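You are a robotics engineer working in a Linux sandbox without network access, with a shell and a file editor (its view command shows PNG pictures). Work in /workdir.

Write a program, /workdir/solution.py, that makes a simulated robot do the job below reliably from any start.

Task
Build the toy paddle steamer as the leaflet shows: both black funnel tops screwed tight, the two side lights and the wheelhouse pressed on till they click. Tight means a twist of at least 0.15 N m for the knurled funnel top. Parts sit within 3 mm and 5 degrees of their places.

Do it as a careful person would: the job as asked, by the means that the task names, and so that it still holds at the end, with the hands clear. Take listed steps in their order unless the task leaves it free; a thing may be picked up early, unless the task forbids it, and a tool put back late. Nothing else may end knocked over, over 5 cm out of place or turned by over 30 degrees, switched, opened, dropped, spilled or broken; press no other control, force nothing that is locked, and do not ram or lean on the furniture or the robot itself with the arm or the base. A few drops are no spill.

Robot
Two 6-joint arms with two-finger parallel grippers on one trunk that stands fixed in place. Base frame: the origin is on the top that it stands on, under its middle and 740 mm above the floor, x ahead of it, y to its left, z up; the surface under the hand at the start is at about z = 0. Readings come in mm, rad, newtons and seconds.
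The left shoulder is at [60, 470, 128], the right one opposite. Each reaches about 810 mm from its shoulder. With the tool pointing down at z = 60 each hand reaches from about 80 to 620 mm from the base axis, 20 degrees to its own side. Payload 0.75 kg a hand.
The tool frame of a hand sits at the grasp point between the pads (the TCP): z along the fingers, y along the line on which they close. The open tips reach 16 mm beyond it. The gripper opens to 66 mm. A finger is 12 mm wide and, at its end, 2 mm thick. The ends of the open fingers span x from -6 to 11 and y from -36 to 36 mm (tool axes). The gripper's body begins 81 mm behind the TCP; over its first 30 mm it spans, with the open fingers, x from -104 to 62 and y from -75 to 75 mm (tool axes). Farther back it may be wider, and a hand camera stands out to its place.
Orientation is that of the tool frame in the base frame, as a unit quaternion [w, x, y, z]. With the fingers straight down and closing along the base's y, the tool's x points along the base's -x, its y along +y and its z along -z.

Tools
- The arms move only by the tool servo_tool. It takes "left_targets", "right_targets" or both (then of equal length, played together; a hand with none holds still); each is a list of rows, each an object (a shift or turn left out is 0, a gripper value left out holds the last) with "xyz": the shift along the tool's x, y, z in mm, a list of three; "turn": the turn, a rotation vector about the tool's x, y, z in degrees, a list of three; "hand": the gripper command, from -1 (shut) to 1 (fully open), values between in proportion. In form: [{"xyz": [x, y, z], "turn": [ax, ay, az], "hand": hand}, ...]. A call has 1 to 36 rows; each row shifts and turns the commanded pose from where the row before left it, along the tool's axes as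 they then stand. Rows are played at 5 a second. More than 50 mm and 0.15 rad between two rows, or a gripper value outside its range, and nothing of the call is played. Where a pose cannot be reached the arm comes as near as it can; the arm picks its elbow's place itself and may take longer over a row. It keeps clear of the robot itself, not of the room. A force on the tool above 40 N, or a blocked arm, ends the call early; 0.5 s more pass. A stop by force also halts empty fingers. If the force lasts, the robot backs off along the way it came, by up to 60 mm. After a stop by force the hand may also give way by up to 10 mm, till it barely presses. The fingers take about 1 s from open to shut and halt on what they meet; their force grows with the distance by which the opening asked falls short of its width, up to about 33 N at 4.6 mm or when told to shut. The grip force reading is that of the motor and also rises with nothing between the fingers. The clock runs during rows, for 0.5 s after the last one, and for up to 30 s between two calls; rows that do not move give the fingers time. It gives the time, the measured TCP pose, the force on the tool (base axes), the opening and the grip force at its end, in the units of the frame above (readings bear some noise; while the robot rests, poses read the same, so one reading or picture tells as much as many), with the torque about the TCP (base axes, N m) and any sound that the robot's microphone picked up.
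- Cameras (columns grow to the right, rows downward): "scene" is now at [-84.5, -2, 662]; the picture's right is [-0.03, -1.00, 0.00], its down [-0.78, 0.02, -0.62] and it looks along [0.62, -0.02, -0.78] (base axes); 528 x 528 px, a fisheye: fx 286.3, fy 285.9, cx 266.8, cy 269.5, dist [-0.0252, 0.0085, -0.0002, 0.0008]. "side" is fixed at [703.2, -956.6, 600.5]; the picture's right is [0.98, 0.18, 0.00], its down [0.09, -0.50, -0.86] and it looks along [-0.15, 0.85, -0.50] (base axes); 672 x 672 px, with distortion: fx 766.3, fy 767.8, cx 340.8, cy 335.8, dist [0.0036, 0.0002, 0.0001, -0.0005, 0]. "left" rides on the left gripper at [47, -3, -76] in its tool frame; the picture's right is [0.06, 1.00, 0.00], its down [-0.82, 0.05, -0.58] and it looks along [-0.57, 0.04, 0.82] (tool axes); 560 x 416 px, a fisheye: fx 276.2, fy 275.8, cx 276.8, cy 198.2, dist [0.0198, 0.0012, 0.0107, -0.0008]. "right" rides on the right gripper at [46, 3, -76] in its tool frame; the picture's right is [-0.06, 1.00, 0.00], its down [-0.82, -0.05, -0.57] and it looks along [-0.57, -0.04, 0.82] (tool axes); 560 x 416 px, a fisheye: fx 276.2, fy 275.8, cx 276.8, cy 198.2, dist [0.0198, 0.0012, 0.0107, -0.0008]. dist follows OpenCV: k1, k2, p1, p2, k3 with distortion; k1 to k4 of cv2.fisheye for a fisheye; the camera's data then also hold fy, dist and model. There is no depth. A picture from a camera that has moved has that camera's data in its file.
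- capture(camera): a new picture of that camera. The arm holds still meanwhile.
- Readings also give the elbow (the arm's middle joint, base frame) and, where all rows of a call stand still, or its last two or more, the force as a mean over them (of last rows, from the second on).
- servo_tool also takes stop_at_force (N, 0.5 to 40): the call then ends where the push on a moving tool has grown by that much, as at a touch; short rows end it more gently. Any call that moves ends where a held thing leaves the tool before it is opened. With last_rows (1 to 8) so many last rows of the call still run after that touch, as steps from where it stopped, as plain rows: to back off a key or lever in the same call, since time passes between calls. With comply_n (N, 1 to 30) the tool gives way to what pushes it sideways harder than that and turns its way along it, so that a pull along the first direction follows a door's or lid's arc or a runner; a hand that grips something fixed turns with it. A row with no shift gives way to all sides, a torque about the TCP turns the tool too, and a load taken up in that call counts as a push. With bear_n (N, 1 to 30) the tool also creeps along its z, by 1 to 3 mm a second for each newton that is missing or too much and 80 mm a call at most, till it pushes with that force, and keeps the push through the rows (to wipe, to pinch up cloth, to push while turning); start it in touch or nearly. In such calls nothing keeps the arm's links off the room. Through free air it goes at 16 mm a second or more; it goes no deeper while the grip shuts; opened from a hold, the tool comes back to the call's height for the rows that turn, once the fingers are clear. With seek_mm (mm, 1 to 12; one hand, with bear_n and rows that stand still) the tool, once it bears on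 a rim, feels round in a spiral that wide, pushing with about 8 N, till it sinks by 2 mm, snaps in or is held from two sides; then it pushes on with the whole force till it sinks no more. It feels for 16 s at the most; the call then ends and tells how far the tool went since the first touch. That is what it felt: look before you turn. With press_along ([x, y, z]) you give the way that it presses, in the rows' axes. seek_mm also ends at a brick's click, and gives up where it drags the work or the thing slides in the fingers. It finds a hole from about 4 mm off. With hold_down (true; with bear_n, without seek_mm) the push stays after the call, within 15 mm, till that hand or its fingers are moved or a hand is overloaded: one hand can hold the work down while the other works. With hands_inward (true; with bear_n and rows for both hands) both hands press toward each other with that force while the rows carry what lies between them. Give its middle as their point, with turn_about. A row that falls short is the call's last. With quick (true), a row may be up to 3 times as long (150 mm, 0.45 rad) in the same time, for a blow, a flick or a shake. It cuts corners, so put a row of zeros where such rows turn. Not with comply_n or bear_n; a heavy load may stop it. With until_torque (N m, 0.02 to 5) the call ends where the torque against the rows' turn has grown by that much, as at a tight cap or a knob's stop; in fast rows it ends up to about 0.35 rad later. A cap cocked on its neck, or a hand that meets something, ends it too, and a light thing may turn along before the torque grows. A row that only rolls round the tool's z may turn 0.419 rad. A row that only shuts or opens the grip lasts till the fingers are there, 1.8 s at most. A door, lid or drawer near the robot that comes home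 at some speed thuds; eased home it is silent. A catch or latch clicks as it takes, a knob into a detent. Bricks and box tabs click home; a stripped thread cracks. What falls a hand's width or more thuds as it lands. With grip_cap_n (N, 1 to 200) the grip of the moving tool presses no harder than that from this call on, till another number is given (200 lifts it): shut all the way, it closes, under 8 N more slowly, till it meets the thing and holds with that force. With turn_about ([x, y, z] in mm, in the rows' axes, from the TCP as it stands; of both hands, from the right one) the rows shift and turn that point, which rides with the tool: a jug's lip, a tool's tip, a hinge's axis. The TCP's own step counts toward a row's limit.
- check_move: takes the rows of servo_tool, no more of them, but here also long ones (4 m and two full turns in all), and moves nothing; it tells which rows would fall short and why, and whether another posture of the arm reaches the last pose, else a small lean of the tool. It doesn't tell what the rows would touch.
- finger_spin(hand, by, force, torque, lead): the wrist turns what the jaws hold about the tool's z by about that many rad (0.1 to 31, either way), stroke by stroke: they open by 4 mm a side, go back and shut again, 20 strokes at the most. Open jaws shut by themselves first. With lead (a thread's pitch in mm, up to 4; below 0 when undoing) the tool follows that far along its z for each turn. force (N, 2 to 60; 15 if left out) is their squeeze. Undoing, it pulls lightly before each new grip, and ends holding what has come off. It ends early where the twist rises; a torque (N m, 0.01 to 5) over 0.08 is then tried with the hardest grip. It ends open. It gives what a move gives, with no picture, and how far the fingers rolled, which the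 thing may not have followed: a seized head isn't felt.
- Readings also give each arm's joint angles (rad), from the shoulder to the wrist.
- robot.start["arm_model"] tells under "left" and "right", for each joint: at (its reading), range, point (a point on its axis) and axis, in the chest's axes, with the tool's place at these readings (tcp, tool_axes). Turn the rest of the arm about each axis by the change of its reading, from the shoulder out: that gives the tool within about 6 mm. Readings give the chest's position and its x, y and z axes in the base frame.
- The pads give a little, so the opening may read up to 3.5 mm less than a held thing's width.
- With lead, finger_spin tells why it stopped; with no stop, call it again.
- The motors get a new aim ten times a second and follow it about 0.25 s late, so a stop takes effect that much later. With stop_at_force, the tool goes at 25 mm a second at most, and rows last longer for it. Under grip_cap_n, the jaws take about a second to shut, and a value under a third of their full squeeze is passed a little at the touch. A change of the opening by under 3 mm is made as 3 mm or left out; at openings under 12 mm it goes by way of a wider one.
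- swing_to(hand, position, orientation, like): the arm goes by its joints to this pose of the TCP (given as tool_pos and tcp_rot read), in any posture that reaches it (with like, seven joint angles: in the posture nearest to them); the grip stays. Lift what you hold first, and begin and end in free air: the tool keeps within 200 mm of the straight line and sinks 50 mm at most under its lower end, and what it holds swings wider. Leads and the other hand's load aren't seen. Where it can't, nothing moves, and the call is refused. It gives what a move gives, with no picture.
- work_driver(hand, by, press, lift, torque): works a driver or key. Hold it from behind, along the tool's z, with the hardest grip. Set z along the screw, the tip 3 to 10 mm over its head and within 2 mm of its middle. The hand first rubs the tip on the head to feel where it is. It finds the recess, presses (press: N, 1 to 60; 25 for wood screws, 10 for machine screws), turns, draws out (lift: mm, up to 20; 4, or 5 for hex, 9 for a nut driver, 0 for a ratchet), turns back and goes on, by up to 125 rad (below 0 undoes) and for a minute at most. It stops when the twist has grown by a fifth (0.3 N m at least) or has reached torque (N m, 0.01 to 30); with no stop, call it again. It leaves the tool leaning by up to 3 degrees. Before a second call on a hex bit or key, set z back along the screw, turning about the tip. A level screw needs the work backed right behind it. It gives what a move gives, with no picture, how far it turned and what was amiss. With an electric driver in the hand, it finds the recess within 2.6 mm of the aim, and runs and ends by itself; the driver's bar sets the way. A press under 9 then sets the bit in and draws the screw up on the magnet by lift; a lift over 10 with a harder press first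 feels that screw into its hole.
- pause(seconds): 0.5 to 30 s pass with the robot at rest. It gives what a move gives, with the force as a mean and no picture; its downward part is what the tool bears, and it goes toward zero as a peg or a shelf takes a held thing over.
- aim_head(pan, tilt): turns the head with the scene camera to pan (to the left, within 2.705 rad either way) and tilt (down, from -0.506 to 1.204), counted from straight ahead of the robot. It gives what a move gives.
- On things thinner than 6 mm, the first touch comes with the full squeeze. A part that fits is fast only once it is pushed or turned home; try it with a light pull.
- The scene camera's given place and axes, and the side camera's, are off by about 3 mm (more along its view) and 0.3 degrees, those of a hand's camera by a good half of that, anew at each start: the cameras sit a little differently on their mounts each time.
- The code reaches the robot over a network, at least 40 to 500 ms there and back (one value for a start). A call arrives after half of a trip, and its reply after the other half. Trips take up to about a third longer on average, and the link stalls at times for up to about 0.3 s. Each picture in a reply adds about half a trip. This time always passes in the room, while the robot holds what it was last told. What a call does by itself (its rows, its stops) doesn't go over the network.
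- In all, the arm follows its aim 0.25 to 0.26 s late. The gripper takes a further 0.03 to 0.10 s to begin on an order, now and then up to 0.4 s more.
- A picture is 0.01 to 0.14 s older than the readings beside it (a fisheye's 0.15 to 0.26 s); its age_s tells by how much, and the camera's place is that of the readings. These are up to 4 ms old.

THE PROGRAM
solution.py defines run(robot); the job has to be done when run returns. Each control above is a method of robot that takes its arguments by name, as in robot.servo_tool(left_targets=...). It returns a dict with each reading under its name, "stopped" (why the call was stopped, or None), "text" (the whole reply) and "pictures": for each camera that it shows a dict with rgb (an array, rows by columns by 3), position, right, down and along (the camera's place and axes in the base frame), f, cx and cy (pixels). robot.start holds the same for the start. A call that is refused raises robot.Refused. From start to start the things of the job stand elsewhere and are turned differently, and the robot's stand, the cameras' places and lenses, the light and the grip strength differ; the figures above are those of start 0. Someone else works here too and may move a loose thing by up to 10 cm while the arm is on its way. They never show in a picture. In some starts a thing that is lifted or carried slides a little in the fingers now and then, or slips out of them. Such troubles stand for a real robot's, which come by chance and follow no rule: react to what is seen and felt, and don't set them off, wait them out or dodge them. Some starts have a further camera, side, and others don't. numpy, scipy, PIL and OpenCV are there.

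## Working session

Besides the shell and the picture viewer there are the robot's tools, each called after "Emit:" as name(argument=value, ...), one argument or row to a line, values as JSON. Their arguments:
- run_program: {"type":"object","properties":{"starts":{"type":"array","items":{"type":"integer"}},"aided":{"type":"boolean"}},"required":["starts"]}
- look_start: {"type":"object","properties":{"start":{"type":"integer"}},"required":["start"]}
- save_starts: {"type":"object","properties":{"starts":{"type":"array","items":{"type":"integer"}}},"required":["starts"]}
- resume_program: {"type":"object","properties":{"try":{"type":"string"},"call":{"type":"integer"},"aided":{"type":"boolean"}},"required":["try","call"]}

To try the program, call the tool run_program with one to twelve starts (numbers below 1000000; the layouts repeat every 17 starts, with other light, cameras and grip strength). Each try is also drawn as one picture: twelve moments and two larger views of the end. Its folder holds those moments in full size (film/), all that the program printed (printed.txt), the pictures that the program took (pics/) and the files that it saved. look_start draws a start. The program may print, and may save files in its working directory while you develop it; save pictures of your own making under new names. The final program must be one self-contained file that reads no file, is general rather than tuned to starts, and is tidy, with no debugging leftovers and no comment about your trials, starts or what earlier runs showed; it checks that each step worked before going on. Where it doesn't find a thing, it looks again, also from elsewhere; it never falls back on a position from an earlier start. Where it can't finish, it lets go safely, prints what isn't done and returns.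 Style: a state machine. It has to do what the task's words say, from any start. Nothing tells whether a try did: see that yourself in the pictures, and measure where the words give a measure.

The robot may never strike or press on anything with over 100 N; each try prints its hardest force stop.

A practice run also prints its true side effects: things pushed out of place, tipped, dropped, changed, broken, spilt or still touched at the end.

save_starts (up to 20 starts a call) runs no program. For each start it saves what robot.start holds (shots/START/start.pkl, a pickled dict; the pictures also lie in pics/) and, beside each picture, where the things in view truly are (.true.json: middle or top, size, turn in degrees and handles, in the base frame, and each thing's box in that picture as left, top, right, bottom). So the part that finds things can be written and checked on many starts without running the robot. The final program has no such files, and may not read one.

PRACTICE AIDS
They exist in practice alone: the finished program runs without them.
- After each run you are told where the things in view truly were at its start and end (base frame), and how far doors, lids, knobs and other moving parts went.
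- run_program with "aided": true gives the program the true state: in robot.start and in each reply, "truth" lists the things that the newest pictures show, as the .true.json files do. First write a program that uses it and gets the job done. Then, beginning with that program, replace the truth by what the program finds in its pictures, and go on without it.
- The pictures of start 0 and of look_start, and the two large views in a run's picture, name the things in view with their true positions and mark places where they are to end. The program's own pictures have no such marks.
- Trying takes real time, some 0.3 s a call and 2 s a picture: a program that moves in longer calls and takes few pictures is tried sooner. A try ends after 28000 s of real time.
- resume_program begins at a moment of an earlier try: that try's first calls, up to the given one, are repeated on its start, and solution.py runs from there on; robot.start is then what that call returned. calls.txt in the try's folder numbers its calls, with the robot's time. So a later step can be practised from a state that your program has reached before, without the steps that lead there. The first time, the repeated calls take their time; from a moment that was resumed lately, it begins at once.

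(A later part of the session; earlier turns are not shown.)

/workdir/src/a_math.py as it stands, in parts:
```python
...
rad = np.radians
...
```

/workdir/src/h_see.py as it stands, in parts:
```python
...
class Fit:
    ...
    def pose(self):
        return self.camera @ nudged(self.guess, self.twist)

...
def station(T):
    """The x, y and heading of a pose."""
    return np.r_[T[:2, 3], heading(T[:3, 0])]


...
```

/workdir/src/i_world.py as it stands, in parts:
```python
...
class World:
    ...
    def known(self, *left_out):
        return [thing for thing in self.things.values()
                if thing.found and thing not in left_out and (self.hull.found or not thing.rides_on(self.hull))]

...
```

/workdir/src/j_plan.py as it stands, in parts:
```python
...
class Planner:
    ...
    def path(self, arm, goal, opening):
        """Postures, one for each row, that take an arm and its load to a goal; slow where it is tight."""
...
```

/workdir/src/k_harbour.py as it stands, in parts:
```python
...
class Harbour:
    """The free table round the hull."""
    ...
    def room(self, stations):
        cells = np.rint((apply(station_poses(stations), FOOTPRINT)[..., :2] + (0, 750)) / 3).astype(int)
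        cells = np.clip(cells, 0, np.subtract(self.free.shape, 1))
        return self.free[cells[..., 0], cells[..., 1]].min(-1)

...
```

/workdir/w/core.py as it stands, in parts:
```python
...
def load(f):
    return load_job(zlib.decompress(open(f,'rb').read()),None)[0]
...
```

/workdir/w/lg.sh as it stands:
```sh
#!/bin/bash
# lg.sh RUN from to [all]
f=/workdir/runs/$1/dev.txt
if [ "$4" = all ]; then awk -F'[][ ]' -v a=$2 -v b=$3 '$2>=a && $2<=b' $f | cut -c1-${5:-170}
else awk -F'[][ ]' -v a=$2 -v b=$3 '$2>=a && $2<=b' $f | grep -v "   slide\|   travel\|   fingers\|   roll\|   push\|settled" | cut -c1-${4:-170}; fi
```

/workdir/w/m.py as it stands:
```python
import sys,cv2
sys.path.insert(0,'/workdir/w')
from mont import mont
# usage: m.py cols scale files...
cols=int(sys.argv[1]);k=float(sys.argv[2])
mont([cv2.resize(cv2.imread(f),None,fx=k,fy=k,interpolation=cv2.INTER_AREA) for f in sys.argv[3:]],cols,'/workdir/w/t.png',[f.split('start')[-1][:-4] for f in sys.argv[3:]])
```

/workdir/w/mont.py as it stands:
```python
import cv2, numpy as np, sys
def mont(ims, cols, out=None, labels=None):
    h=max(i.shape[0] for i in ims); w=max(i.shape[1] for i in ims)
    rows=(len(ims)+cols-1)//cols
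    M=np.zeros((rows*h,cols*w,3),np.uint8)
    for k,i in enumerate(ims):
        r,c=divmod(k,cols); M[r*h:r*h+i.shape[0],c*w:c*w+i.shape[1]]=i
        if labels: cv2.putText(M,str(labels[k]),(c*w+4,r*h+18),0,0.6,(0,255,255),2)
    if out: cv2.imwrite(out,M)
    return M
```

View /workdir/runs/021_start17/film.png

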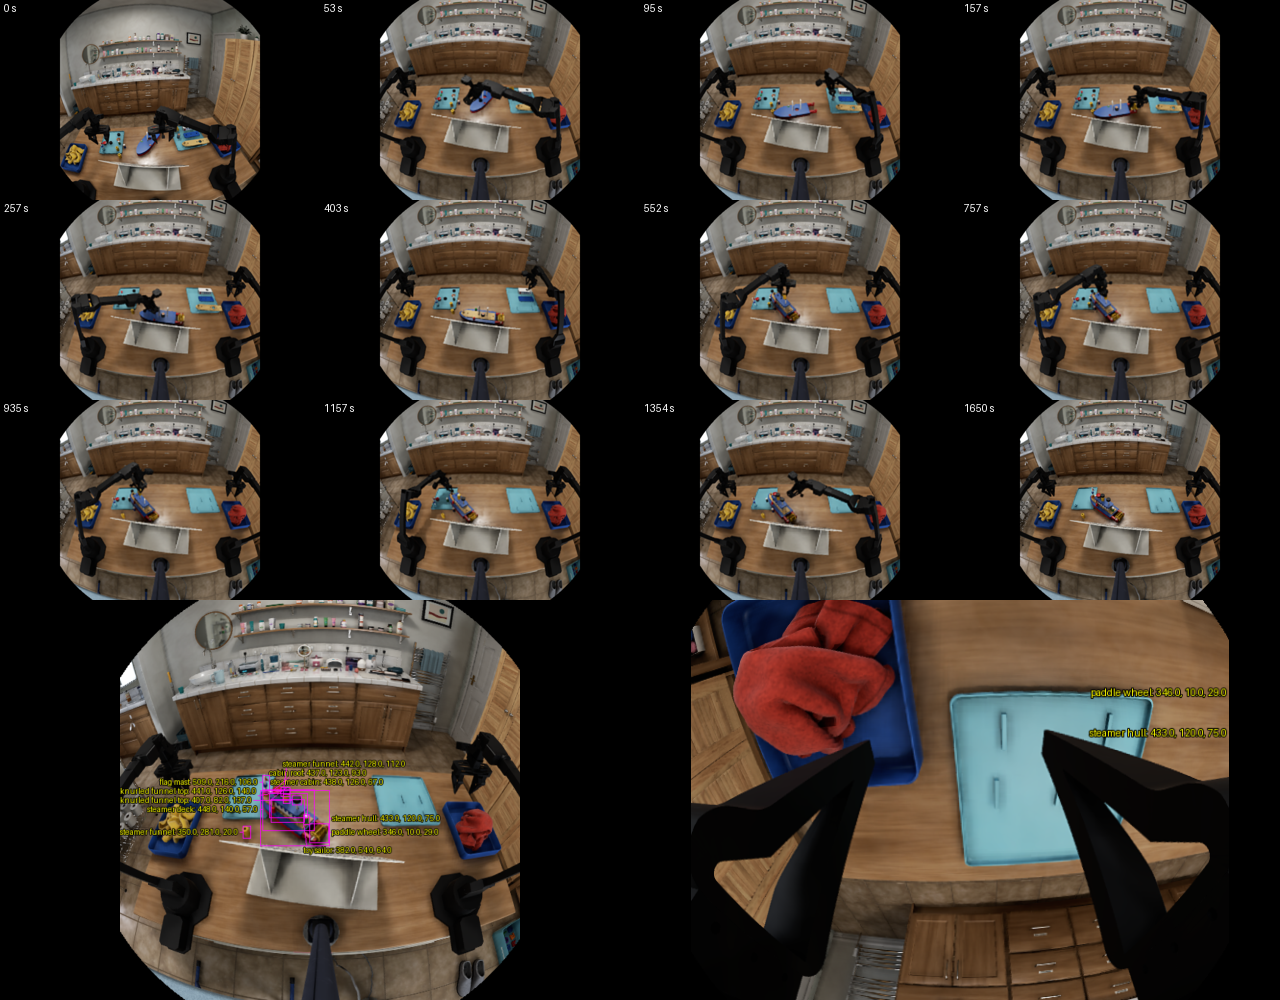

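```bash
cd /workdir; cat src/k_harbour.py; cat w/core.py; grep -c "smalltr" runs/021_start17/dev.txt; w/lg.sh 021_start17 0 48 200| grep "look v"
```

```text
# ---------------------------------------------------------------------------
# Where the hull should lie for the arms to work on it, and how to move it there
# ---------------------------------------------------------------------------

STATION_SPACING = np.array([12, 12, rad(6)])
MOVING_COST, TOWING_HEIGHT = 2.5, 16.0


def footprint():
    half = np.array([(-153, 0), (-153, 24), (-143, 42), (-88, 50), (80, 50), (117, 43), (140, 33), (165, 16), (175, 0)])
    side = np.vstack([np.linspace(a, b, 2 + int(norm(b - a) / 14)) for a, b in zip(half, half[1:])])
    return np.pad(np.unique(mirrored(side), axis=0), ((0, 0), (0, 1)))


FOOTPRINT = footprint()


class Harbour:
    """The free table round the hull."""

    def __init__(self, world):
        self.world = world
        self.now = station(world.hull.pose())
        xs, ys = np.arange(0, 900, 3), np.arange(-750, 751, 3)
        points = np.stack(grid(xs, ys, (3, 16, 30)), -1).reshape(len(xs), len(ys), 3, 3)
        self.free = gaps(world.placed(*world.family(world.hull)), points.astype(float), 0).min(2)

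    def room(self, stations):
        cells = np.rint((apply(station_poses(stations), FOOTPRINT)[..., :2] + (0, 750)) / 3).astype(int)
        cells = np.clip(cells, 0, np.subtract(self.free.shape, 1))
        return self.free[cells[..., 0], cells[..., 1]].min(-1)

    def hindrance(self, arm, points, leans):
        """How much the furniture is in the way of an arm that reaches for each point."""
        _, first, back = np.unique(points[:, :2] // 20 @ (1000, 1), return_index=True, return_inverse=True)
        points, leans = points[first], leans[first]
        tools = pose(points) @ turn(2, heading(points - arm.shoulder[:3, 3])) @ turn(1, -leans) @ DOWN
        furniture = [thing.placed() for thing in self.world.known() if thing.kind in FURNITURE]
        gap = gaps(furniture, arm.link_centres(arm.angles(tools)), LINK_RADII).min(1)
        return np.clip(4 - gap / 3, 0, 14)[back]

    def step_costs(self, stations, step):
        """About how hard a step is with the hull at each station, by how far the hand would have to lean."""
        world, thing = self.world, self.world.things[step.part]
        pinch = (thing.kind.grips[thing.kind.dislikes.argmin()] @ pose((PAD_MIDDLE, 0, 13)))[:3, 3]
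        seated = apply(inverse(world.hull.pose()) @ world.seat(step), pinch)
        points = apply(station_poses(stations), seated[None])[:, 0]
        wrist_height = seated[2] + max(step.slide + 12, HULL.hover) + 85
        upright_reach = np.sqrt(588 ** 2 - wrist_height ** 2) - 15 * (step.fastening == SCREWED)
        costs = []
        for arm in world.arms:
            out = points - arm.shoulder[:3, 3]
            beyond = np.maximum(np.hypot(out[:, 0], out[:, 1]) - upright_reach, 0)
            share = np.abs(np.cos(heading(out) - stations[:, 2])) if thing.kind.large else 1
            cost = (beyond / {SCREWED: 5, PRESSED: 60}.get(step.fastening, 10 + 85 * share)) ** 2
            foreign = thing.found and thing.pose()[1, 3] * arm.side < 0
            costs.append(cost + self.hindrance(arm, points + 13 * UP, np.minimum(beyond / HAND, 1))
                         + foreign * RESTAGING_COST * (10 if thing.kind is MAST else 2))
        return np.min(costs, 0)

    def costs(self, stations, steps):
        """The steps of the present stage count in full, the next one most."""
        stage = HULL_STEPS if steps[0] in HULL_STEPS else TOPSIDE_STEPS
        costs = [self.step_costs(stations, step) for step in steps]
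        return 0.3 * costs[0] + sum(np.minimum(cost, 14) if step in stage else 0.15 * np.minimum(cost, 6)
                                    for step, cost in zip(steps, costs))

    def course(self, steps):
        """Hull poses that lead to a much better station for the steps; None if there is none."""
        if self.costs(self.now[None], steps)[0] < MOVING_COST:
            return None
        spans = [np.arange(round((low - at) / spacing), round((high - at) / spacing) + 1) for at, spacing, low, high
                 in zip(self.now, STATION_SPACING, (min(230, self.now[0]), min(-360, self.now[1])),
                        (max(620, self.now[0]), max(360, self.now[1])))]
        cells = np.stack(grid(*spans, np.arange(60)), -1)
        stations = self.now + cells * STATION_SPACING
        room = np.concatenate([self.room(part) for part in np.array_split(stations, 20)])
        start = np.abs(cells).sum(1).argmin()
        passable = room > min(4, room[start] - 1)
        numbers = np.where(passable, np.arange(len(cells)), -1).reshape(len(spans[0]), len(spans[1]), 60)
        numbers = np.pad(numbers, ((1, 1), (1, 1), (0, 0)), constant_values=-1)
        toll = 1 + (np.maximum(16 - room, 0) / 4) ** 2
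        edges = []
        for move in np.stack(grid(*[(-1, 0, 1)] * 3), -1)[:13]:
            others = np.roll(numbers, move, (0, 1, 2))
            a, b = (v[(numbers >= 0) & (others >= 0)] for v in (numbers, others))
            edges.append((norm(move * STATION_SPACING * (1, 1, 150)) * (toll[a] + toll[b]) / 2, a, b))
        lengths, a, b = map(np.concatenate, zip(*edges))
        graph = coo_matrix((lengths, (a, b)), shape=(len(cells), len(cells)))
        ways, before = dijkstra(graph, directed=False, indices=start, return_predecessors=True)
        ends = np.flatnonzero(ways < np.inf)
        costs = self.costs(stations[ends], steps) + ways[ends] / 500 + MOVING_COST * (ends != start)
        route = [ends[costs.argmin()]]
        while route[-1] != start:
            route.append(before[route[-1]])
        if len(route) == 1:
            return None
        course = stations[route[::-1]]
        course[:, 2] = np.unwrap(course[:, 2])
        for _ in range(6):
            smooth = (course[:-2] + 2 * course[1:-1] + course[2:]) / 4
            better = self.room(smooth) >= np.minimum(self.room(course[1:-1]), 12)
            course[1:-1][better] = smooth[better]
        return station_poses(course)

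    def towing(self, planner, course):
        """The grip that can follow the course farthest, and the part of the course that it follows."""
        world = self.world
        thing, others = world.hull, world.placed(*world.family(world.hull))
        best = np.inf, None, None
        for arm in world.arms:
            costs = planner.grip_costs(arm, thing, thing.pose(), SPARE_TO_TAKE, 25)[0]
            able = np.flatnonzero(costs < np.inf)
            tools = course[:, None] @ thing.kind.grips[able]
            along = planner.rate(arm, [tools, raised(tools, TOWING_HEIGHT)], thing.kind.widths[able], SPARE_TO_LEAVE, others)
            leaving = awkwardness(arm, arm.angles(backed(tools, HULL.hover)))
            left = np.arange(len(course))[::-1, None]
            totals = np.maximum(np.maximum.accumulate(along), leaving) + 0.4 * left + 3 * (left > 0)
            totals[:2] = np.inf
            onward = np.full(len(costs), np.inf)
            onward[able] = totals.min(0)
            carry = Carry(arm, thing, costs[None], onward)
            if carry.cost < best[0]:
                best = carry.cost, carry, course[:1 + totals[:, (costs + onward)[able].argmin()].argmin()]
        return best[1:]
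import glob,os
for _f in sorted(glob.glob('/workdir/src/[a-z]_*.py'))+['/workdir/w/dev.py']:
    exec(compile(open(_f).read(),os.path.basename(_f),'exec'))
np.set_printoptions(precision=2,suppress=True,linewidth=200)
VERBOSE=[False]
def dlog(*a):
    if VERBOSE[0]: print(*a)
def load(f):
    return load_job(zlib.decompress(open(f,'rb').read()),None)[0]
def calls(run):
    out=[];f=open(run+'/calls.pkl','rb')
    while True:
        try: out.append(pickle.load(f))
        except EOFError: return out
import json
def picture_of(run,n):
    job,_,c,_=load_job(zlib.decompress(open(f'{run}/w{n:03d}.pkl','rb').read()),None)
    cs=[x for x in calls(run) if x[0]>c]
    cap=next(x for x in cs if x[1]=='capture');name=cap[2]['camera'];data=dict(cap[3]['pictures'][name])
    for x in cs:
        if x is cap: break
        for a in job.world.arms: a.note(x[3])
    js=[f for f in sorted(glob.glob(f'{run}/pics/*_{name}.json')) if np.allclose(json.load(open(f))['position'],data['position'],atol=.06)]
    same=[x for x in calls(run) if x[1]=='capture' and x[2]['camera']==name and np.allclose(x[3]['pictures'][name]['position'],data['position'],atol=.06)]
    k=[x[0] for x in same].index(cap[0])
    data['rgb']=cv2.imread(js[k-len(same)][:-5]+'.png')[:,:,::-1].copy()
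    return job,name,data
def replay(run,n,stock=True):
    run=run if run[0] in './' else '/workdir/runs/'+run
    job,name,data=picture_of(run,n)
    view=job.world.view(name,data)
    if stock: view.take_stock(next(a for a in job.world.arms if a.name==name))
    return job,view
180
[10 17]   look v001 right hull:0.84 bigtray:0.51 roof:0.83 boiler:0.66 +['boiler', 'roof']
[13 22]   look v002 right roof:0.79 hull:0.74 boiler:0.79 bigtray:0.39 paddlew:0.78 +['paddle wheel']
[16 27]   look v003 right hull:0.81 roof:0.71 paddlew:0.73 boiler:0.49 bigtray:0.43 deck:0.87 +['deck']
[19 34]   look v004 right hull:0.86 roof:0.83 paddlew:0.73 deck:0.61 boiler:0.64 bigtray:0.45 cabin:0.88 +['cabin']
[23 40]   look v005 left hull:0.77 smalltr:0.62 captain:0.63 wheelho:0.78 redligh:0.93 greenli:0.83 sailor:0.67 liferin:0.88 afttop:0.90 foretop:0.95 +['aft top', 'captain', 'fore top', 'green light',
[26 46]   look v006 left hull:0.70 afttop:0.97 liferin:0.91 captain:0.40! foretop:0.96 sailor:0.62 greenli:0.66 smalltr:0.52 mast:0.67 +['mast']
[30 54]   look v007 right hull:0.77 mast:0.69 captain:0.68 sailor:0.79 wheelho:0.77 afttop:0.97 foretop:0.96 liferin:0.80 smalltr:0.49 aftfunn:0.73 forefun:0.89 +['aft funnel', 'fore funnel']
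[33 62]   look v008 right hull:0.73 captain:0.63 sailor:0.75 wheelho:0.74 afttop:0.51 liferin:0.78 smalltr:0.67
[48 85]   look v009 right hull:0.71 aftfunn:0.79 smalltr:0.58
```

```bash
cd /workdir; cat src/h_see.py
```

```text
# ---------------------------------------------------------------------------
# Seeing: fitting the things' shapes to a picture
# ---------------------------------------------------------------------------

HARD_TO_FIT = [kind.shape for kind in FURNITURE + (HULL,)]
FEWEST_EDGES = 12


class Fit:
    """The pose near a guess at which a shape best fits a picture.

    The body lists that shape and what rides on it, each with its pose on the first.
    Twists are about the shape's origin, in the camera's axes; cov says how far to search.
    """

    def __init__(self, picture, camera, body, guess, others, cov, prior=None):
        self.picture, self.camera, self.body, self.others = picture, camera, body, others
        self.guess = inverse(camera) @ guess
        self.twist, self.score, self.count = np.zeros(6), 0.0, 0
        self.outline = self.trace(2.5)
        blur = self.blur(self.outline, cov) if len(self.outline) >= FEWEST_EDGES else 0
        if blur > 1.5:
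            self.search(cov)
            self.outline = self.trace(2.5)
        if len(self.outline) >= FEWEST_EDGES:
            self.refine(cov if prior is None else prior, min(blur, self.size() / 4))

    def pose(self):
        return self.camera @ nudged(self.guess, self.twist)

    def trace(self, spacing):
        placed = [(shape, self.pose() @ T) for shape, T in self.body]
        return Outline(self.picture, self.camera, placed + self.others, spacing)

    def size(self):
        return np.sqrt(self.outline.pixels.var(0).sum())

    def slopes(self, outline):
        slopes = outline.slopes()
        return np.hstack([slopes, np.cross(outline.seen_at - self.guess[:3, 3] - self.twist[:3], slopes)])

    def blur(self, outline, cov):
        """How many pixels the edges may be off."""
        slopes = self.slopes(outline)
        return np.sqrt(np.percentile(((slopes @ cov) * slopes).sum(1), 80))

    def search(self, cov):
        """Narrows a cloud of poses down to those that have the right paints beside the edges."""
        random = np.random.default_rng(0)
        size = self.size()
        outline = self.trace(size / 6) if size > 20 else self.outline
        weight, mean = np.linalg.inv(cov), np.zeros(6)
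        for _ in range(9 if len(outline) else 0):
            blur = self.blur(outline, cov)
            if blur < 0.9:
                break
            count = int(np.clip(100 + 900 * blur / size, 150, 900))
            twists = mean + random.standard_normal((count, 6)) @ np.linalg.cholesky(cov).T
            pixels = self.picture.project(apply(nudged(self.guess, twists), outline.points))
            side = max(1.8, min(0.6 * blur, 0.25 * size, 9))
            score = outline.agreement(pixels, side).mean(1) - 0.002 * ((twists @ weight) * twists).sum(1)
            best = twists[np.argsort(score)[-14:]]
            mean, cov = best.mean(0), np.cov(best.T) + 0.06 * cov
        self.twist = mean

    def refine(self, cov, blur):
        """Draws the outline onto the picture's edges, allowing for a shape that looks a little fat or thin."""
        prior = np.pad(np.linalg.inv(cov), (0, 1))
        prior[6, 6] = 0.3 ** -2
        state = np.r_[self.twist, 0]
        for reach in [reach for reach in (10, 7, 5) if reach < blur] + [4, 3, 2, 2]:
            outline = self.outline
            offsets, sure, lit = outline.measure(reach)
            slopes = np.c_[self.slopes(outline), outline.own[0] * 1.0 - outline.own[1]]
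            wanted = offsets + slopes[:, :6] @ state[:6]
            for _ in range(2):
                misfit = wanted - slopes @ state
                weighted = slopes.T * sure / (1 + (misfit / (0.45 * reach)) ** 2) ** 2 / max(0.7, reach / 5) ** 2
                weight, pull = weighted @ slopes, weighted @ wanted
                state = np.linalg.solve(weight + prior, pull)
            self.twist = state[:6]
            outline.move(nudged(self.guess, self.twist))
        self.misfit, self.sure = wanted - slopes @ state, sure
        self.count = lit.sum()
        self.score = (sure * np.exp(-0.5 * self.misfit ** 2)).sum() / max(self.count, 1)
        fat = weight[:6, 6] / (weight[6, 6] + prior[6, 6])
        self.weight, self.pull = weight[:6, :6] - np.outer(fat, weight[6, :6]), pull[:6] - fat * pull[6]

    @property
    def good(self):
        return self.score > (0.27 if self.body[0][0] in HARD_TO_FIT else 0.36) + 2.5 / max(self.count, 1)


class View:
    """A picture, the frame of the camera that took it, and what can be learnt from the two."""

    def __init__(self, world, camera, picture):
        self.world, self.camera, self.picture = world, camera, picture
        self.fits = {}
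        u, v = np.meshgrid(np.arange(2, picture.width, 4), np.arange(2, picture.height, 4))
        pixels, eye = np.c_[u.ravel(), v.ravel()], camera.pose()
        hits = Hits(world.arm_shapes(), eye[:3, 3], picture.rays(pixels) @ eye[:3, :3].T)
        covered = ((hits.body >= 0) | ~picture.inside(pixels, 3)).reshape(u.shape)
        self.covered = cv2.resize(cv2.dilate(np.uint8(covered), np.ones((3, 3), np.uint8)),
                                  (picture.width, picture.height), interpolation=cv2.INTER_NEAREST)

    def around(self, thing):
        """All that may hide a thing or lie behind it."""
        return self.world.placed(*self.world.family(thing)) + self.world.arm_shapes()

    def size(self, thing):
        """Roughly how many pixels across a thing shows; 0 if it is out of view."""
        points = apply(inverse(self.camera.pose()) @ thing.pose(), thing.kind.probes)
        pixels = self.picture.project(points)
        pixels = pixels[self.picture.inside(pixels)]
        return np.sqrt(pixels.var(0).sum()) if len(pixels) > 3 else 0

    def learn(self, frame, body, others, rough, cov=None, jolt=None):
        """Fits a body that rides on the frame, and learns from it if the fit is good.

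        A rough shape misleads most about its distance. A poor fit is tried again as if after a jolt.
        """
        belief = self.world.belief
        slope = belief.relative(frame, self.camera)
        shape, camera = body[0][0], self.camera.pose()
        sight = apply(inverse(camera) @ frame.pose(), shape.centre)
        blur = rough + norm(sight) / 2000
        noise = np.diag(sigmas(blur, blur / max(shape.radius, 40)) ** 2)
        noise[:3, :3] += np.outer(sight, sight) * (5 * rough / shape.radius) ** 2
        prior = slope @ belief.cov @ slope.T + noise
        fit = Fit(self.picture, camera, body, frame.pose(), others, 2 * prior if cov is None else cov, prior)
        if jolt is not None and fit.score < 0.55 and fit.count > 30:
            root = slope[:, frame.span] * jolt
            prior = prior + root @ root.T
            jolted = Fit(self.picture, camera, body, frame.pose(), others, 2 * prior, prior)
            if jolted.good and jolted.score > fit.score + 0.07 and jolted.count > 0.6 * fit.count:
                frame.loosen(jolt)
                fit = jolted
        if fit.good:
            belief.learn(slope, noise, fit.weight, fit.pull)
        return fit

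    def follow(self, thing, cov=None):
        jolt = None if thing.kind in FURNITURE else thing.jolt()
        fit = self.learn(thing, self.world.body(thing), self.around(thing), thing.kind.rough, cov, jolt)
        self.fits[thing] = fit
        if self.near(fit):
            thing.trust += 0.5 * (fit.score - thing.trust)
        return fit.good

    def calibrate(self, arm):
        """Finds how the camera sits on its mount, from the open fingers."""
        arm.calibrated = self.learn(arm.tool, [(OPEN_FINGERS, np.eye(4))], [], 0.1).good

    def follow_all(self, things):
        sizes = {thing: self.size(thing) for thing in things if thing.found}
        for thing in sorted(sizes, key=lambda thing: (thing.kind in FURNITURE, -sizes[thing])):
            if sizes[thing] > 7:
                self.follow(thing)

    def take_stock(self, arm):
        """Follows what is known, gives up on what is plainly gone, and looks for what is missing."""
        things = [thing for thing in self.world.things.values() if thing.kind not in (EASEL, BIN)]
        known = [thing for thing in self.world.known() if thing in things]
        self.follow_all(known)
        if self.lost():
            arm.tool.loosen(sigmas(4, 0.02))
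            self.follow_all([thing for thing in known if not self.saw(thing)])
        for thing in known:
            if self.missed(thing) and thing.parent is None and thing.kind not in FURNITURE:
                (self.hunt if thing is self.world.hull else self.reconsider)(thing)
                thing.found = not self.gone(thing)
        if not all(thing.found for thing in things):
            self.discover([thing for thing in things if not thing.found or thing.parent is None and thing.trust < 0.68
                           and thing.kind not in FURNITURE + (HULL,)])

    def lost(self):
        """Whether most of what should show is missed, so that the camera is not where it is believed to be."""
        things = [thing for thing, fit in self.fits.items() if thing.kind not in FURNITURE and self.near(fit)]
        return sum(map(self.missed, things)) > max(1, sum(map(self.saw, things)))

    @staticmethod
    def near(fit):
        """Whether a fit was made from near, and not at the picture's blurred rim."""
        return fit.count > 22 and norm(fit.guess[:3, 3]) < min(380, 1.5 * fit.guess[2, 3])

    def gone(self, thing):
        """Whether a thing's place is in plain view, without the thing."""
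        return self.fits[thing].score < 0.22 and self.near(self.fits[thing])

    def reconsider(self, thing):
        """Finds a thing afresh from its patch of paint, in case it rests otherwise than was thought."""
        kind, eye = thing.kind, self.camera.pose()[:3, 3]
        thing.found = False
        patches = [(paint, count, rays) for paint in kind.patches for count, rays, _ in self.blobs(paint)
                   if (Hits([thing.placed()], eye, rays).body == 0).mean() > 0.3]
        thing.found = True
        rivals = [self.try_pose(thing, T, 2 + 0.1 * kind.shape.radius) for patch in patches for T in self.guesses(kind, *patch)]
        best = max([fit for fit in rivals if fit.good and self.fits_in(thing, fit.pose())],
                   key=lambda fit: fit.score, default=None)
        better = best is not None and best.score > self.try_pose(thing, thing.pose(), 1.5).score + 0.05
        if better:
            self.adopt(thing, best.pose())
        return better

    def hunt(self, thing):
        """Looks all round its last place for a large thing that may have been pushed or turned."""
        T = thing.pose()
        for reach, turns in ((0, (0, -0.25, 0.25, -0.5, 0.5)), (45, (0, -0.4, 0.4)), (90, (0, -0.4, 0.4))):
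            places = np.unique((reach * turn(2, np.arange(8) * np.pi / 4)[:, :3, 0]).round(), axis=0)
            fits = [self.try_pose(thing, nudged(T, np.r_[place, 0, 0, yaw]), 20) for place in places for yaw in turns]
            best = max(fits, key=lambda fit: fit.score * (fit.count > 80))
            if best.count > 80 and best.score > 0.5:
                self.adopt(thing, station_poses(station(best.pose())))
                return

    def saw(self, thing):
        return thing in self.fits and self.fits[thing].good

    def missed(self, thing):
        """Whether a thing should have shown well, but is not where it is believed to be."""
        return thing in self.fits and self.fits[thing].count > 22 and not self.fits[thing].good

    def blobs(self, paint):
        """Patches of a paint that nothing known accounts for, the largest first.

        Each comes as its pixel count, some of its rays, and whether it is in whole view.
        """
        mask = np.uint8(paint_matches(self.picture.rgb, [paint])[paint] > 0.5)
        mask = cv2.morphologyEx(mask, cv2.MORPH_OPEN, np.ones((2, 2), np.uint8))
        if paint == TEAL:
            mask = cv2.morphologyEx(mask, cv2.MORPH_CLOSE, np.ones((15, 15), np.uint8))
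        _, labels, stats, _ = cv2.connectedComponentsWithStats(mask)
        for label in np.argsort(-stats[1:, 4])[:25] + 1:
            v, u = np.nonzero(labels == label)
            if len(u) < 12:
                break
            sample = np.random.default_rng(0).choice(len(u), min(len(u), 150), replace=False)
            pixels = np.c_[u, v][sample]
            camera = self.camera.pose()
            rays = self.picture.rays(pixels) @ camera[:3, :3].T
            hits = Hits(self.world.placed() + self.world.arm_shapes(), camera[:3, 3], rays)
            known = np.isin(hits.paint, (paint, UNSEEN, HOLE, PALE, STEEL)) | ~self.picture.inside(pixels, 0)
            if known.mean() < 0.6 and rays[~known, 2].max() < -0.25:
                yield len(u) * (1 - known.mean()), rays[~known], not self.covered[v, u].any()

    def guesses(self, kind, paint, count, rays):
        """Poses in which a kind of thing would make such a patch."""
        eye = self.camera.pose()[:3, 3]
        x, z, usual_area = kind.patches[paint]
        for rest in kind.rests:
            height, floor = apply(rest, (x, 0, z))[2], 0
            for _ in range(3):
                points = eye + rays * ((floor + height - eye[2]) / rays[:, 2:])
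                middle = points.mean(0)
                floor = self.world.floor(middle)
            area = count * (norm(middle - eye) / self.picture.focal[0]) ** 2
            if not (0.25 < area / usual_area < 2.4 and on_table(middle)):
                continue
            if kind in FURNITURE:
                near = points[points[:, 0] < np.percentile(points[:, 0], 50)]
                yield pose((middle[0] - x, middle[1], 0))
                yield pose(((points.min(0) + points.max(0)) / 2 - (x, 0, 0)) * (1, 1, 0))
                yield pose((near[:, 0].min() - kind.shape.low[0], near[:, 1].mean(), 0))
                continue
            along = heading(np.linalg.svd(points - middle, full_matrices=False)[2][0])
            turns = 1 if kind.round and abs(rest[2, 2]) > 0.5 else 2 if kind.large else 8
            for yaw in along + np.arange(turns) * 2 * np.pi / turns:
                T = turn(2, yaw) @ rest
                yield pose(middle - apply(T, (x, 0, z))) @ T

    def try_pose(self, thing, T, shift):
        """Fits a thing that lies somewhere near a pose."""
        to_camera = twist_map(np.zeros(3), self.camera.pose()[:3, :3].T)
        root = to_camera * resting_sigmas(thing.kind, T, shift)
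        return Fit(self.picture, self.camera.pose(), self.world.body(thing), T, self.around(thing), root @ root.T)

    def adopt(self, thing, T):
        """Takes a thing to rest at about this pose, and fits it there."""
        thing.put(None, T, resting_sigmas(thing.kind, T, 50))
        root = twist_map(np.zeros(3), self.camera.pose()[:3, :3].T) * sigmas(0.3, 0.003)
        thing.found = self.follow(thing, root @ root.T)

    def discover(self, things):
        """Looks for things that are missing or in doubt, the large ones first.

        A part that is not in whole view is too easily mistaken, and is only marked for another look.
        """
        for large in (True, False):
            for paint in PAINTS:
                wanted = [thing for thing in things if paint in thing.kind.patches and thing.kind.large == large]
                for count, rays, whole in self.blobs(paint) if wanted else ():
                    kinds = {thing.kind: thing for thing in sorted(wanted[::-1], key=lambda thing: -thing.trust * thing.found)
                             if whole and thing.kind not in FURNITURE + (HULL,) or not thing.found}
                    fits = [(self.try_pose(thing, T, 2 + 0.1 * kind.shape.radius), thing)
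                            for kind, thing in kinds.items() for T in self.guesses(kind, paint, count, rays)]
                    fit, thing = max([(fit, thing) for fit, thing in fits if self.convincing(fit, thing, rays)],
                                     key=lambda pair: pair[0].score, default=(None, None))
                    if fit is None or thing.found and fit.score < thing.trust + 0.1:
                        continue
                    if thing.kind in FURNITURE or whole and norm(fit.guess[:3, 3]) < 330 + 4 * thing.kind.shape.radius:
                        self.adopt(thing, fit.pose())
                        thing.trust = fit.score
                    elif not thing.found:
                        thing.put(None, fit.pose(), 0)

    def convincing(self, fit, thing, rays):
        """Whether a fit is good, covers the patch, and leaves the thing outside all others."""
        T = fit.pose()
        covered = (Hits([(thing.kind.shape, T)], fit.camera[:3, 3], rays).body == 0).mean()
        if thing.kind in FURNITURE or not fit.good or covered < 0.7:
            return thing.kind in FURNITURE and fit.good and covered > 0.55
        least = 0.68 if thing.kind is TOP else 0.42 + 4 / fit.count
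        return self.fits_in(thing, T) and (thing.kind.large or fit.score > least)

    def fits_in(self, thing, T):
        """Whether a thing at this pose is outside all others; a tray's thin rim does not count."""
        others = [other.placed() for other in self.world.known(thing) if other.kind not in TRAYS]
        apart = min((norm(apply(T, thing.kind.shape.centre) - apply(S, shape.centre)) for shape, S in others), default=99)
        return apart > 14 and gaps(others, apply(T, thing.kind.probes), 0).min() > -4


def station(T):
    """The x, y and heading of a pose."""
    return np.r_[T[:2, 3], heading(T[:3, 0])]


def station_poses(stations):
    return pose(stations * (1, 1, 0)) @ turn(2, stations[..., 2])
```

```bash
cd /workdir/w; export OPENBLAS_NUM_THREADS=1; cat > t23.py <<'E'
import sys
from core import *
run='/workdir/runs/'+sys.argv[1]
names=sys.argv[2].split(',')
for f in sorted(glob.glob(run+'/s*_choose.pkl'))[int(sys.argv[3]):int(sys.argv[4])]:
    job=load(f);w=job.world
    print(os.path.basename(f),*[(n,w.things[n].found,station(w.things[n].pose())*(1,1,57.3),round(w.things[n].pose()[2,3],1)) for n in names])
E
python t23.py 021_start17 "small tray,hull,mast,big tray" 0 16; python - <<'E'
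from core import *
job=load('/workdir/runs/021_start17/s0360_choose.pkl');w=job.world
h=Harbour(w);print(h.room(np.array([[430,127,rad(39)]])))
print([t.name for t in w.known()])
E
python m.py 2 0.6 ../runs/021_start17/v005.jpg ../runs/021_start17/v006.jpg $(ls ../runs/021_start17/v06[0-9].jpg | head -0) $(grep "look v" ../runs/021_start17/dev.txt | awk -F'[][ ]' '$2>=360 && $2<=384' | grep -o "v[0-9][0-9][0-9]" | head -2 | sed 's#^#../runs/021_start17/#;s#$#.jpg#')
```

```text
s0030_choose.pkl ('small tray', np.True_, array([550.77, 293.84,  -0.16]), np.float64(0.0)) ('hull', np.True_, array([536.62, -33.13, 143.01]), np.float64(-0.0)) ('mast', np.True_, array([460.86, 357.35,  85.18]), np.float64(3.9)) ('big tray', np.True_, array([ 531.55, -367.94,   -0.99]), np.float64(-0.0))
s0048_choose.pkl ('small tray', np.True_, array([551.25, 293.57,  -0.27]), np.float64(0.0)) ('hull', np.True_, array([404.77,  28.12, 101.58]), np.float64(0.1)) ('mast', np.True_, array([461.4 , 356.93,  85.11]), np.float64(3.9)) ('big tray', np.True_, array([ 531.35, -367.68,   -0.99]), np.float64(-0.0))
s0080_choose.pkl ('small tray', np.True_, array([551.17, 293.27,  -0.28]), np.float64(0.0)) ('hull', np.True_, array([404.54,  27.96, 101.4 ]), np.float64(0.2)) ('mast', np.True_, array([461.28, 356.54,  85.09]), np.float64(3.8)) ('big tray', np.True_, array([ 530.91, -367.36,   -0.99]), np.float64(-0.0))
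s0110_choose.pkl ('small tray', np.True_, array([551.21, 293.3 ,  -0.28]), np.float64(0.0)) ('hull', np.True_, array([404.29,  27.89, 101.43]), np.float64(0.2)) ('mast', np.True_, array([461.34, 356.56,  85.09]), np.float64(3.8)) ('big tray', np.True_, array([ 530.24, -367.34,   -0.98]), np.float64(-0.0))
s0133_choose.pkl ('small tray', np.True_, array([552.38, 294.55,  -0.29]), np.float64(-0.0)) ('hull', np.True_, array([409.15,  30.94,  99.85]), np.float64(0.9)) ('mast', np.True_, array([461.37, 357.16,  85.1 ]), np.float64(3.9)) ('big tray', np.True_, array([ 531.3 , -366.83,   -0.92]), np.float64(-0.0))
s0149_choose.pkl ('small tray', np.True_, array([552.53, 295.33,  -0.1 ]), np.float64(-0.0)) ('hull', np.True_, array([347.66, -17.2 ,  81.2 ]), np.float64(0.0)) ('mast', np.True_, array([461.32, 358.01,  85.12]), np.float64(3.9)) ('big tray', np.True_, array([ 531.7 , -366.3 ,   -0.93]), np.float64(-0.0))
s0182_choose.pkl ('small tray', np.True_, array([552.51, 295.27,  -0.1 ]), np.float64(-0.0)) ('hull', np.True_, array([347.39, -17.24,  81.07]), np.float64(0.2)) ('mast', np.True_, array([461.22, 357.83,  85.08]), np.float64(3.8)) ('big tray', np.True_, array([ 531.91, -366.26,   -0.96]), np.float64(-0.0))
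s0203_choose.pkl ('small tray', np.True_, array([549.96, 295.57,  -0.07]), np.float64(-0.0)) ('hull', np.True_, array([346.22, -17.76,  81.27]), np.float64(0.2)) ('mast', np.True_, array([458.82, 357.9 ,  85.27]), np.float64(3.8)) ('big tray', np.True_, array([ 531.69, -366.  ,   -0.79]), np.float64(-0.0))
s0244_choose.pkl ('small tray', np.True_, array([549.87, 295.26,  -0.06]), np.float64(-0.0)) ('hull', np.True_, array([347.16, -18.57,  81.24]), np.float64(0.1)) ('mast', np.True_, array([458.58, 357.34,  85.26]), np.float64(3.9)) ('big tray', np.True_, array([ 531.95, -365.73,   -0.81]), np.float64(0.0))
s0288_choose.pkl ('small tray', np.True_, array([549.86, 295.41,  -0.1 ]), np.float64(-0.0)) ('hull', np.True_, array([346.3 , -17.28,  81.17]), np.float64(0.2)) ('mast', True, array([458.62, 357.46,  86.29]), np.float64(3.7)) ('big tray', np.True_, array([ 532.01, -366.3 ,   -0.78]), np.float64(-0.0))
s0324_choose.pkl ('small tray', np.True_, array([549.9 , 295.64,  -0.11]), np.float64(0.0)) ('hull', np.True_, array([346.24, -17.37,  81.19]), np.float64(0.2)) ('mast', True, array([458.59, 357.47,  86.47]), np.float64(3.7)) ('big tray', np.True_, array([ 532.09, -366.19,   -0.73]), np.float64(-0.0))
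s0360_choose.pkl ('small tray', np.True_, array([549.94, 295.81,  -0.17]), np.float64(0.0)) ('hull', np.True_, array([346.03, -17.48,  81.22]), np.float64(0.2)) ('mast', True, array([458.58, 357.55,  86.69]), np.float64(3.7)) ('big tray', np.True_, array([ 532.17, -366.12,   -0.7 ]), np.float64(-0.0))
s0381_choose.pkl ('small tray', np.True_, array([549.72, 295.91,  -0.17]), np.float64(0.0)) ('hull', np.True_, array([436.32, 121.79,  37.81]), np.float64(0.3)) ('mast', True, array([458.4 , 357.65,  86.68]), np.float64(3.6)) ('big tray', np.True_, array([ 532.16, -365.9 ,   -0.66]), np.float64(-0.0))
s0576_choose.pkl ('small tray', np.True_, array([549.97, 299.95,  -0.23]), np.float64(0.2)) ('hull', np.True_, array([440.58, 122.89,  42.03]), np.float64(4.2)) ('mast', True, array([456.2 , 372.15,  86.75]), np.float64(3.0)) ('big tray', np.True_, array([ 532.27, -366.25,   -0.7 ]), np.float64(0.0))
s0582_choose.pkl ('small tray', np.True_, array([550.  , 300.96,  -0.19]), np.float64(0.1)) ('hull', np.True_, array([438.39, 124.73,  41.71]), np.float64(5.3)) ('mast', True, array([456.43, 372.87,  86.77]), np.float64(2.9)) ('big tray', np.True_, array([ 532.44, -366.14,   -0.68]), np.float64(0.0))
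s0718_choose.pkl ('small tray', np.True_, array([549.11, 303.82,  -0.17]), np.float64(0.2)) ('hull', np.True_, array([435.13, 132.77,  39.91]), np.float64(6.5)) ('mast', True, array([456.94, 373.19,  86.66]), np.float64(2.8)) ('big tray', np.True_, array([ 532.22, -366.31,   -0.66]), np.float64(0.0))
[-1.27]
['hull', 'big tray', 'small tray', 'easel', 'first bin', 'second bin', 'boiler', 'paddle wheel', 'deck', 'cabin', 'roof', 'green light', 'red light', 'aft funnel', 'fore funnel', 'aft top', 'fore top', 'wheelhouse', 'sailor', 'captain', 'life ring', 'mast']
```

View /workdir/w/t.png

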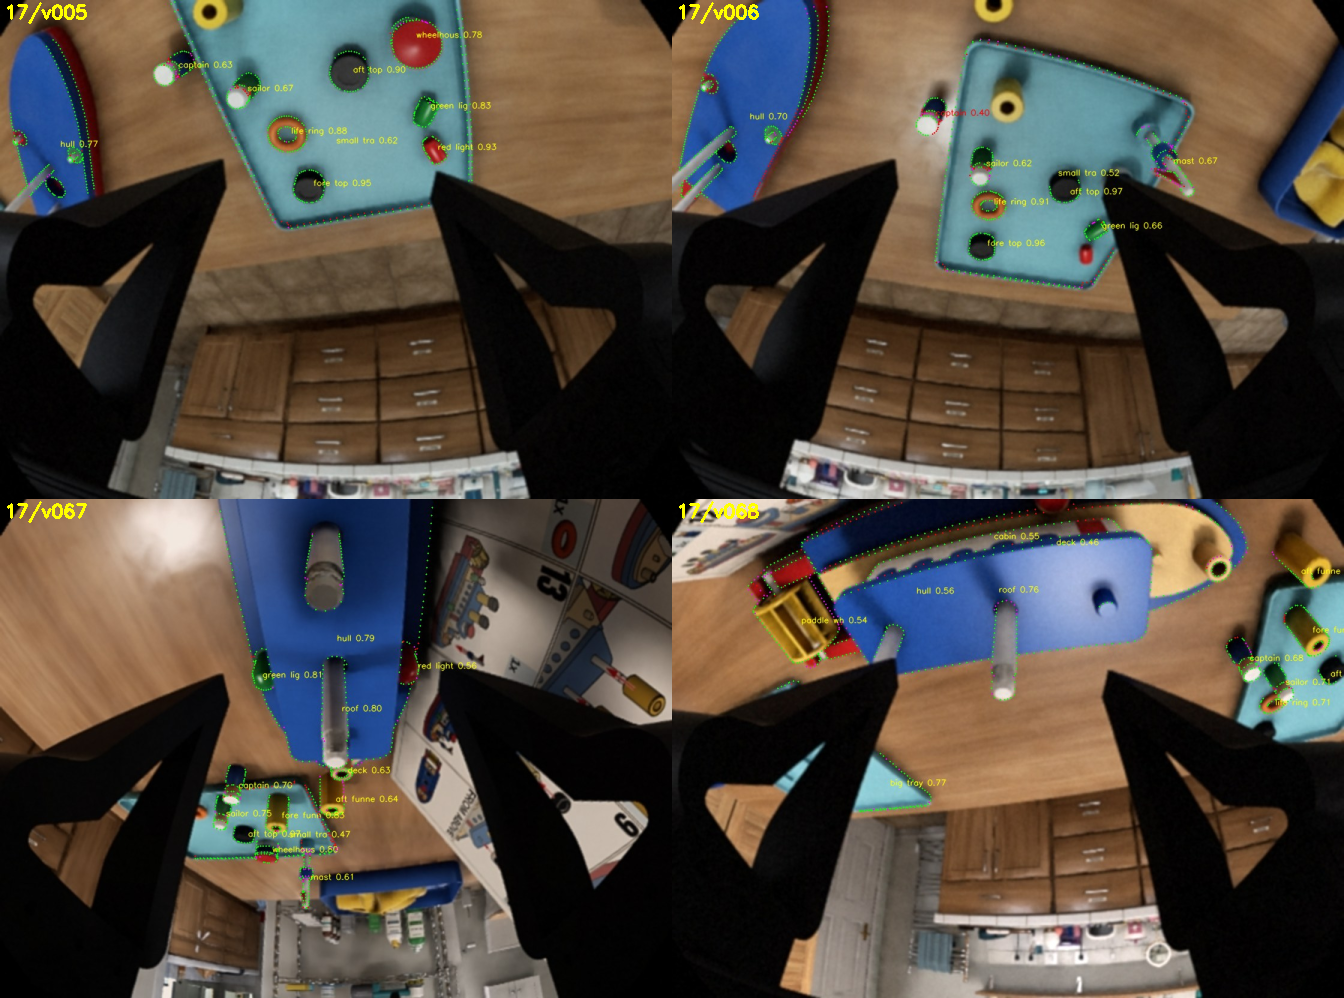

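```bash
cd /workdir; echo == 18; w/lg.sh 021_start18 595 700 150 | grep -v "course None\|CHOOSE"; echo == 21; w/lg.sh 021_start21 156 172 200
```

```text
== 18
[597 886]   look v113 left captain:0.67 smalltr:0.18!
[601 893]   look v114 right mast:0.57 hull:0.76 deck:0.72 captain:0.70 sailor:0.77 wheelho:0.77 smalltr:0.47 afttop:0.84 +['aft top']
[601 893] INSPECT aft top try 4.0 h -119.7 [343.2  94.4  88.6]
[605 902]   look v115 left hull:0.75 sailor:0.79 deck:0.37! captain:0.67 afttop:0.94 greenli:0.79 smalltr:0.43 bigtray:0.34
[605 902]   plan aft top left cost 9.1 lean 30 griptilt 30 w 28.5 at [647. 249.  21.] stop (array([470., 460.,   0.]), array([0., 0., 1.])) 7.2s
[605 902] TAKE aft top try 4.0 h -119.8 [343.3  94.3  88.6]
[608 916]   look v116 left afttop:0.36! captain:0.69 sailor:0.66 smalltr:0.62
[608 916] SETBACK the thing is not where it was
[608 916] RECOVER aft top try 4.0 h -119.8 [343.3  94.3  88.6]
[608 916] INSPECT aft top try 5.0 h -119.8 [343.3  94.3  88.6]
[611 923]   look v117 left captain:0.79 afttop:0.82 sailor:0.87 smalltr:0.25!
[611 923]   plan aft top left cost 11.2 lean 20 griptilt 20 w 28.5 at [649. 249.  22.] stop (array([470., 460.,   0.]), array([0., 0., 1.])) 7.1s
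[611 923] TAKE aft top try 5.0 h -119.7 [343.3  94.4  88.6]
[614 937]   look v118 left afttop:0.82 captain:0.79 sailor:0.72 smalltr:0.65
[621 944]   look v119 left afttop:0.90 captain:0.72 smalltr:0.27!
[621 944] SET_DOWN aft top try 5.0 h -93.3 [343.3  94.4  88.6]
[624 952]   look v120 left afttop:0.61 wheelho:0.62 liferin:0.74 sailor:0.98 smalltr:0.94
[630 958]   look v121 left afttop:0.86 wheelho:0.65 liferin:0.80 sailor:0.97 smalltr:0.79
[630 958] SKIP aft top
[630 958]   course (2, [array([343.,  94.,  89.]), array([331.,  94.,  89.])]) cost now 12.7 0.7s
[630 958] TOW fore top try 1.0 h -109.3 [343.1  94.3  88.6]
[630 958]   towing None None
[630 958] INSPECT fore top try 1.0 h -109.3 [343.1  94.3  88.6]
[634 968]   look v122 right hull:0.56 deck:0.39! paddlew:0.55 roof:0.69 cabin:0.01! aftfunn:0.85 foretop:0.00! mast:0.59 wheelho:0.80 bigtray:0.74 sma
[638 976]   look v123 left paddlew:0.77 bigtray:0.59
[642 986]   look v124 right hull:0.50 deck:0.60 roof:0.77 paddlew:0.59 cabin:0.00! aftfunn:0.88 forefun:0.79
[645 989]   look v125 right hull:0.61 deck:0.60 roof:0.57 cabin:0.06! paddlew:0.61 aftfunn:0.87 forefun:0.83 captain:0.65 smalltr:0.37
[648 992]   look v126 right hull:0.49 deck:0.43 paddlew:0.39! roof:0.65 cabin:0.49 aftfunn:0.73 forefun:0.73 mast:0.52 bigtray:0.66 smalltr:0.50
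[652 1001]   look v127 left hull:0.50 paddlew:0.61 deck:0.58 bigtray:0.29 smalltr:0.52
[656 1008]   look v128 right bigtray:0.59
[659 1011]   look v129 right hull:0.65 paddlew:0.68 bigtray:0.66
[662 1015]   look v130 right hull:0.49 deck:0.61 roof:0.65 cabin:0.54 paddlew:0.53 aftfunn:0.87 forefun:0.82 wheelho:0.77 bigtray:0.58 smalltr:0.45
[665 1020]   look v131 right hull:0.57 paddlew:0.51 deck:0.25! bigtray:0.67 smalltr:0.27!
[668 1023]   look v132 right hull:0.52 deck:0.48 paddlew:0.26! roof:0.61 aftfunn:0.69 forefun:0.53 mast:0.58 bigtray:0.58 smalltr:0.65
[671 1026]   look v133 right hull:0.60 deck:0.43! roof:0.74 mast:0.52 bigtray:0.74 smalltr:0.66
[674 1030]   look v134 right hull:0.50 deck:0.42 paddlew:0.62 roof:0.65 cabin:0.51 forefun:0.71 mast:0.50 captain:0.64 sailor:0.65 wheelho:0.71 greenl
[678 1039]   look v135 left captain:0.82 bigtray:0.73 smalltr:0.56
[682 1046]   look v136 right hull:0.52 paddlew:0.62 deck:0.40! roof:0.68 aftfunn:0.86 mast:0.43 bigtray:0.82 smalltr:0.71
[686 1055]   look v137 left hull:0.72 deck:0.93 roof:0.67 cabin:0.15! paddlew:0.50 forefun:0.91 aftfunn:0.72 captain:0.90 redligh:0.64 greenli:0.80 sm
[686 1055]   course (2, [array([343.,  94.,  89.]), array([331.,  94.,  89.])]) cost now 3.8 0.7s
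[686 1055] TOW fore top try 2.0 h -123.8 [343.4  94.5  88.7]
[686 1055]   towing None None
[686 1055] INSPECT fore top try 2.0 h -123.8 [343.4  94.5  88.7]
[689 1061]   look v138 left hull:0.75 roof:0.82 forefun:0.81 aftfunn:0.77 mast:0.67 foretop:0.40! wheelho:0.72 sailor:0.96 greenli:0.73 liferin:0.78 s
[689 1061]   course (2, [array([343.,  95.,  89.]), array([331.,  95.,  89.])]) cost now 3.6 0.7s
[689 1061] TOW fore top try 3.0 h -123.8 [343.4  94.5  88.7]
[689 1061]   towing None None
[689 1061] INSPECT fore top try 3.0 h -123.8 [343.4  94.5  88.7]
[692 1067]   look v139 left hull:0.75 deck:0.78 cabin:0.31! roof:0.77 foretop:0.97 sailor:0.78 captain:0.82 redligh:0.64 greenli:0.80 smalltr:0.60 big
[692 1067]   plan fore top left cost 1.1 lean 0 griptilt 0 w 28.5 at [435. 163.  19.] stop None 0.3s
[692 1067] TAKE fore top try 3.0 h -124.0 [343.4  94.6  88.7]
[695 1073]   look v140 left hull:0.76 deck:0.18! foretop:0.35! greenli:0.26! smalltr:0.43
[695 1073] SETBACK the thing is not where it was
[695 1073] RECOVER fore top try 3.0 h -124.0 [343.4  94.6  88.7]
[695 1073] INSPECT fore top try 4.0 h -124.0 [343.4  94.6  88.7]
[699 1082]   look v141 right hull:0.64 deck:0.61 cabin:0.31! roof:0.72 aftfunn:0.93 mast:0.42 foretop:0.86 greenli:0.84 captain:0.68 wheelho:0.79 smal
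[699 1082]   plan fore top left cost 2.1 lean 1 griptilt 0 w 28.5 at [434. 163.  19.] stop None 0.3s
[699 1082] TAKE fore top try 4.0 h -123.4 [343.4  94.6  88.7]
== 21
[157 294] VERIFY green light try 1.0 h 0.0 [427.    7.8  88.9]
[159 296]   look v032 left hull:0.64 forefun:0.58 sailor:0.49 greenli:0.37! captain:0.68 foretop:0.95 smalltr:0.34
[159 296] CHOOSE red light try 0.0 h -25.4 [426.2  18.   90. ]
[159 296]   course None cost now 7.3 0.4s
[159 296] INSPECT red light try 1.0 h -25.4 [426.2  18.   90. ]
[162 301]   look v033 left hull:0.62 boiler:0.72 wheelho:0.70 afttop:0.84 aftfunn:0.89 foretop:0.86 captain:0.68 redligh:0.56 sailor:0.47 liferin:0.89 greenli:0.75 smalltr:0.32
[162 301]   plan red light left cost 15.8 lean 15 griptilt 90 w 22.8 at [499. 189.  21.] stop (array([510., 480.,   8.]), array([ 0.7, -0.7,  0. ])) 8.0s
[162 301] TAKE red light try 1.0 h -25.4 [426.   17.7  89.9]
[165 316]   look v034 left hull:0.60 mast:0.55 aftfunn:0.70 sailor:0.50 afttop:0.95 redligh:0.37! captain:0.82 wheelho:0.63 smalltr:0.43
[165 316] SETBACK the thing is not where it was
[165 316] RECOVER red light try 1.0 h -25.4 [426.1  17.9  89.9]
[165 316] CHOOSE red light try 1.0 h -25.4 [426.1  17.9  89.9]
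[165 316]   course None cost now 7.4 0.4s
[165 316] INSPECT red light try 2.0 h -25.4 [426.1  17.9  89.9]
[168 325]   look v035 left hull:0.55 aftfunn:0.70 forefun:0.52 afttop:0.93 paddlew:0.35! boiler:0.47 sailor:0.66 deck:0.48 redligh:0.70 cabin:0.63 roof:0.67 greenli:0.81 smalltr:0.65 bigtray:0.68
[168 325]   plan red light left cost 16.1 lean 15 griptilt 90 w 22.8 at [499. 189.  21.] stop (array([510., 480.,   8.]), array([ 0.7, -0.7,  0. ])) 7.5s
[168 325] TAKE red light try 2.0 h -25.4 [426.2  17.7  90. ]
[171 341]   look v036 left hull:0.61 mast:0.51 aftfunn:0.66 sailor:0.47 afttop:0.90 redligh:0.38! captain:0.82 wheelho:0.65 smalltr:0.36
[171 341] SETBACK the thing is not where it was
[171 341] RECOVER red light try 2.0 h -25.4 [426.2  17.8  90. ]
[171 341] CHOOSE red light try 2.0 h -25.4 [426.2  17.8  90. ]
[171 341]   course None cost now 7.4 0.4s
[171 341] INSPECT red light try 3.0 h -25.4 [426.2  17.8  90. ]
```

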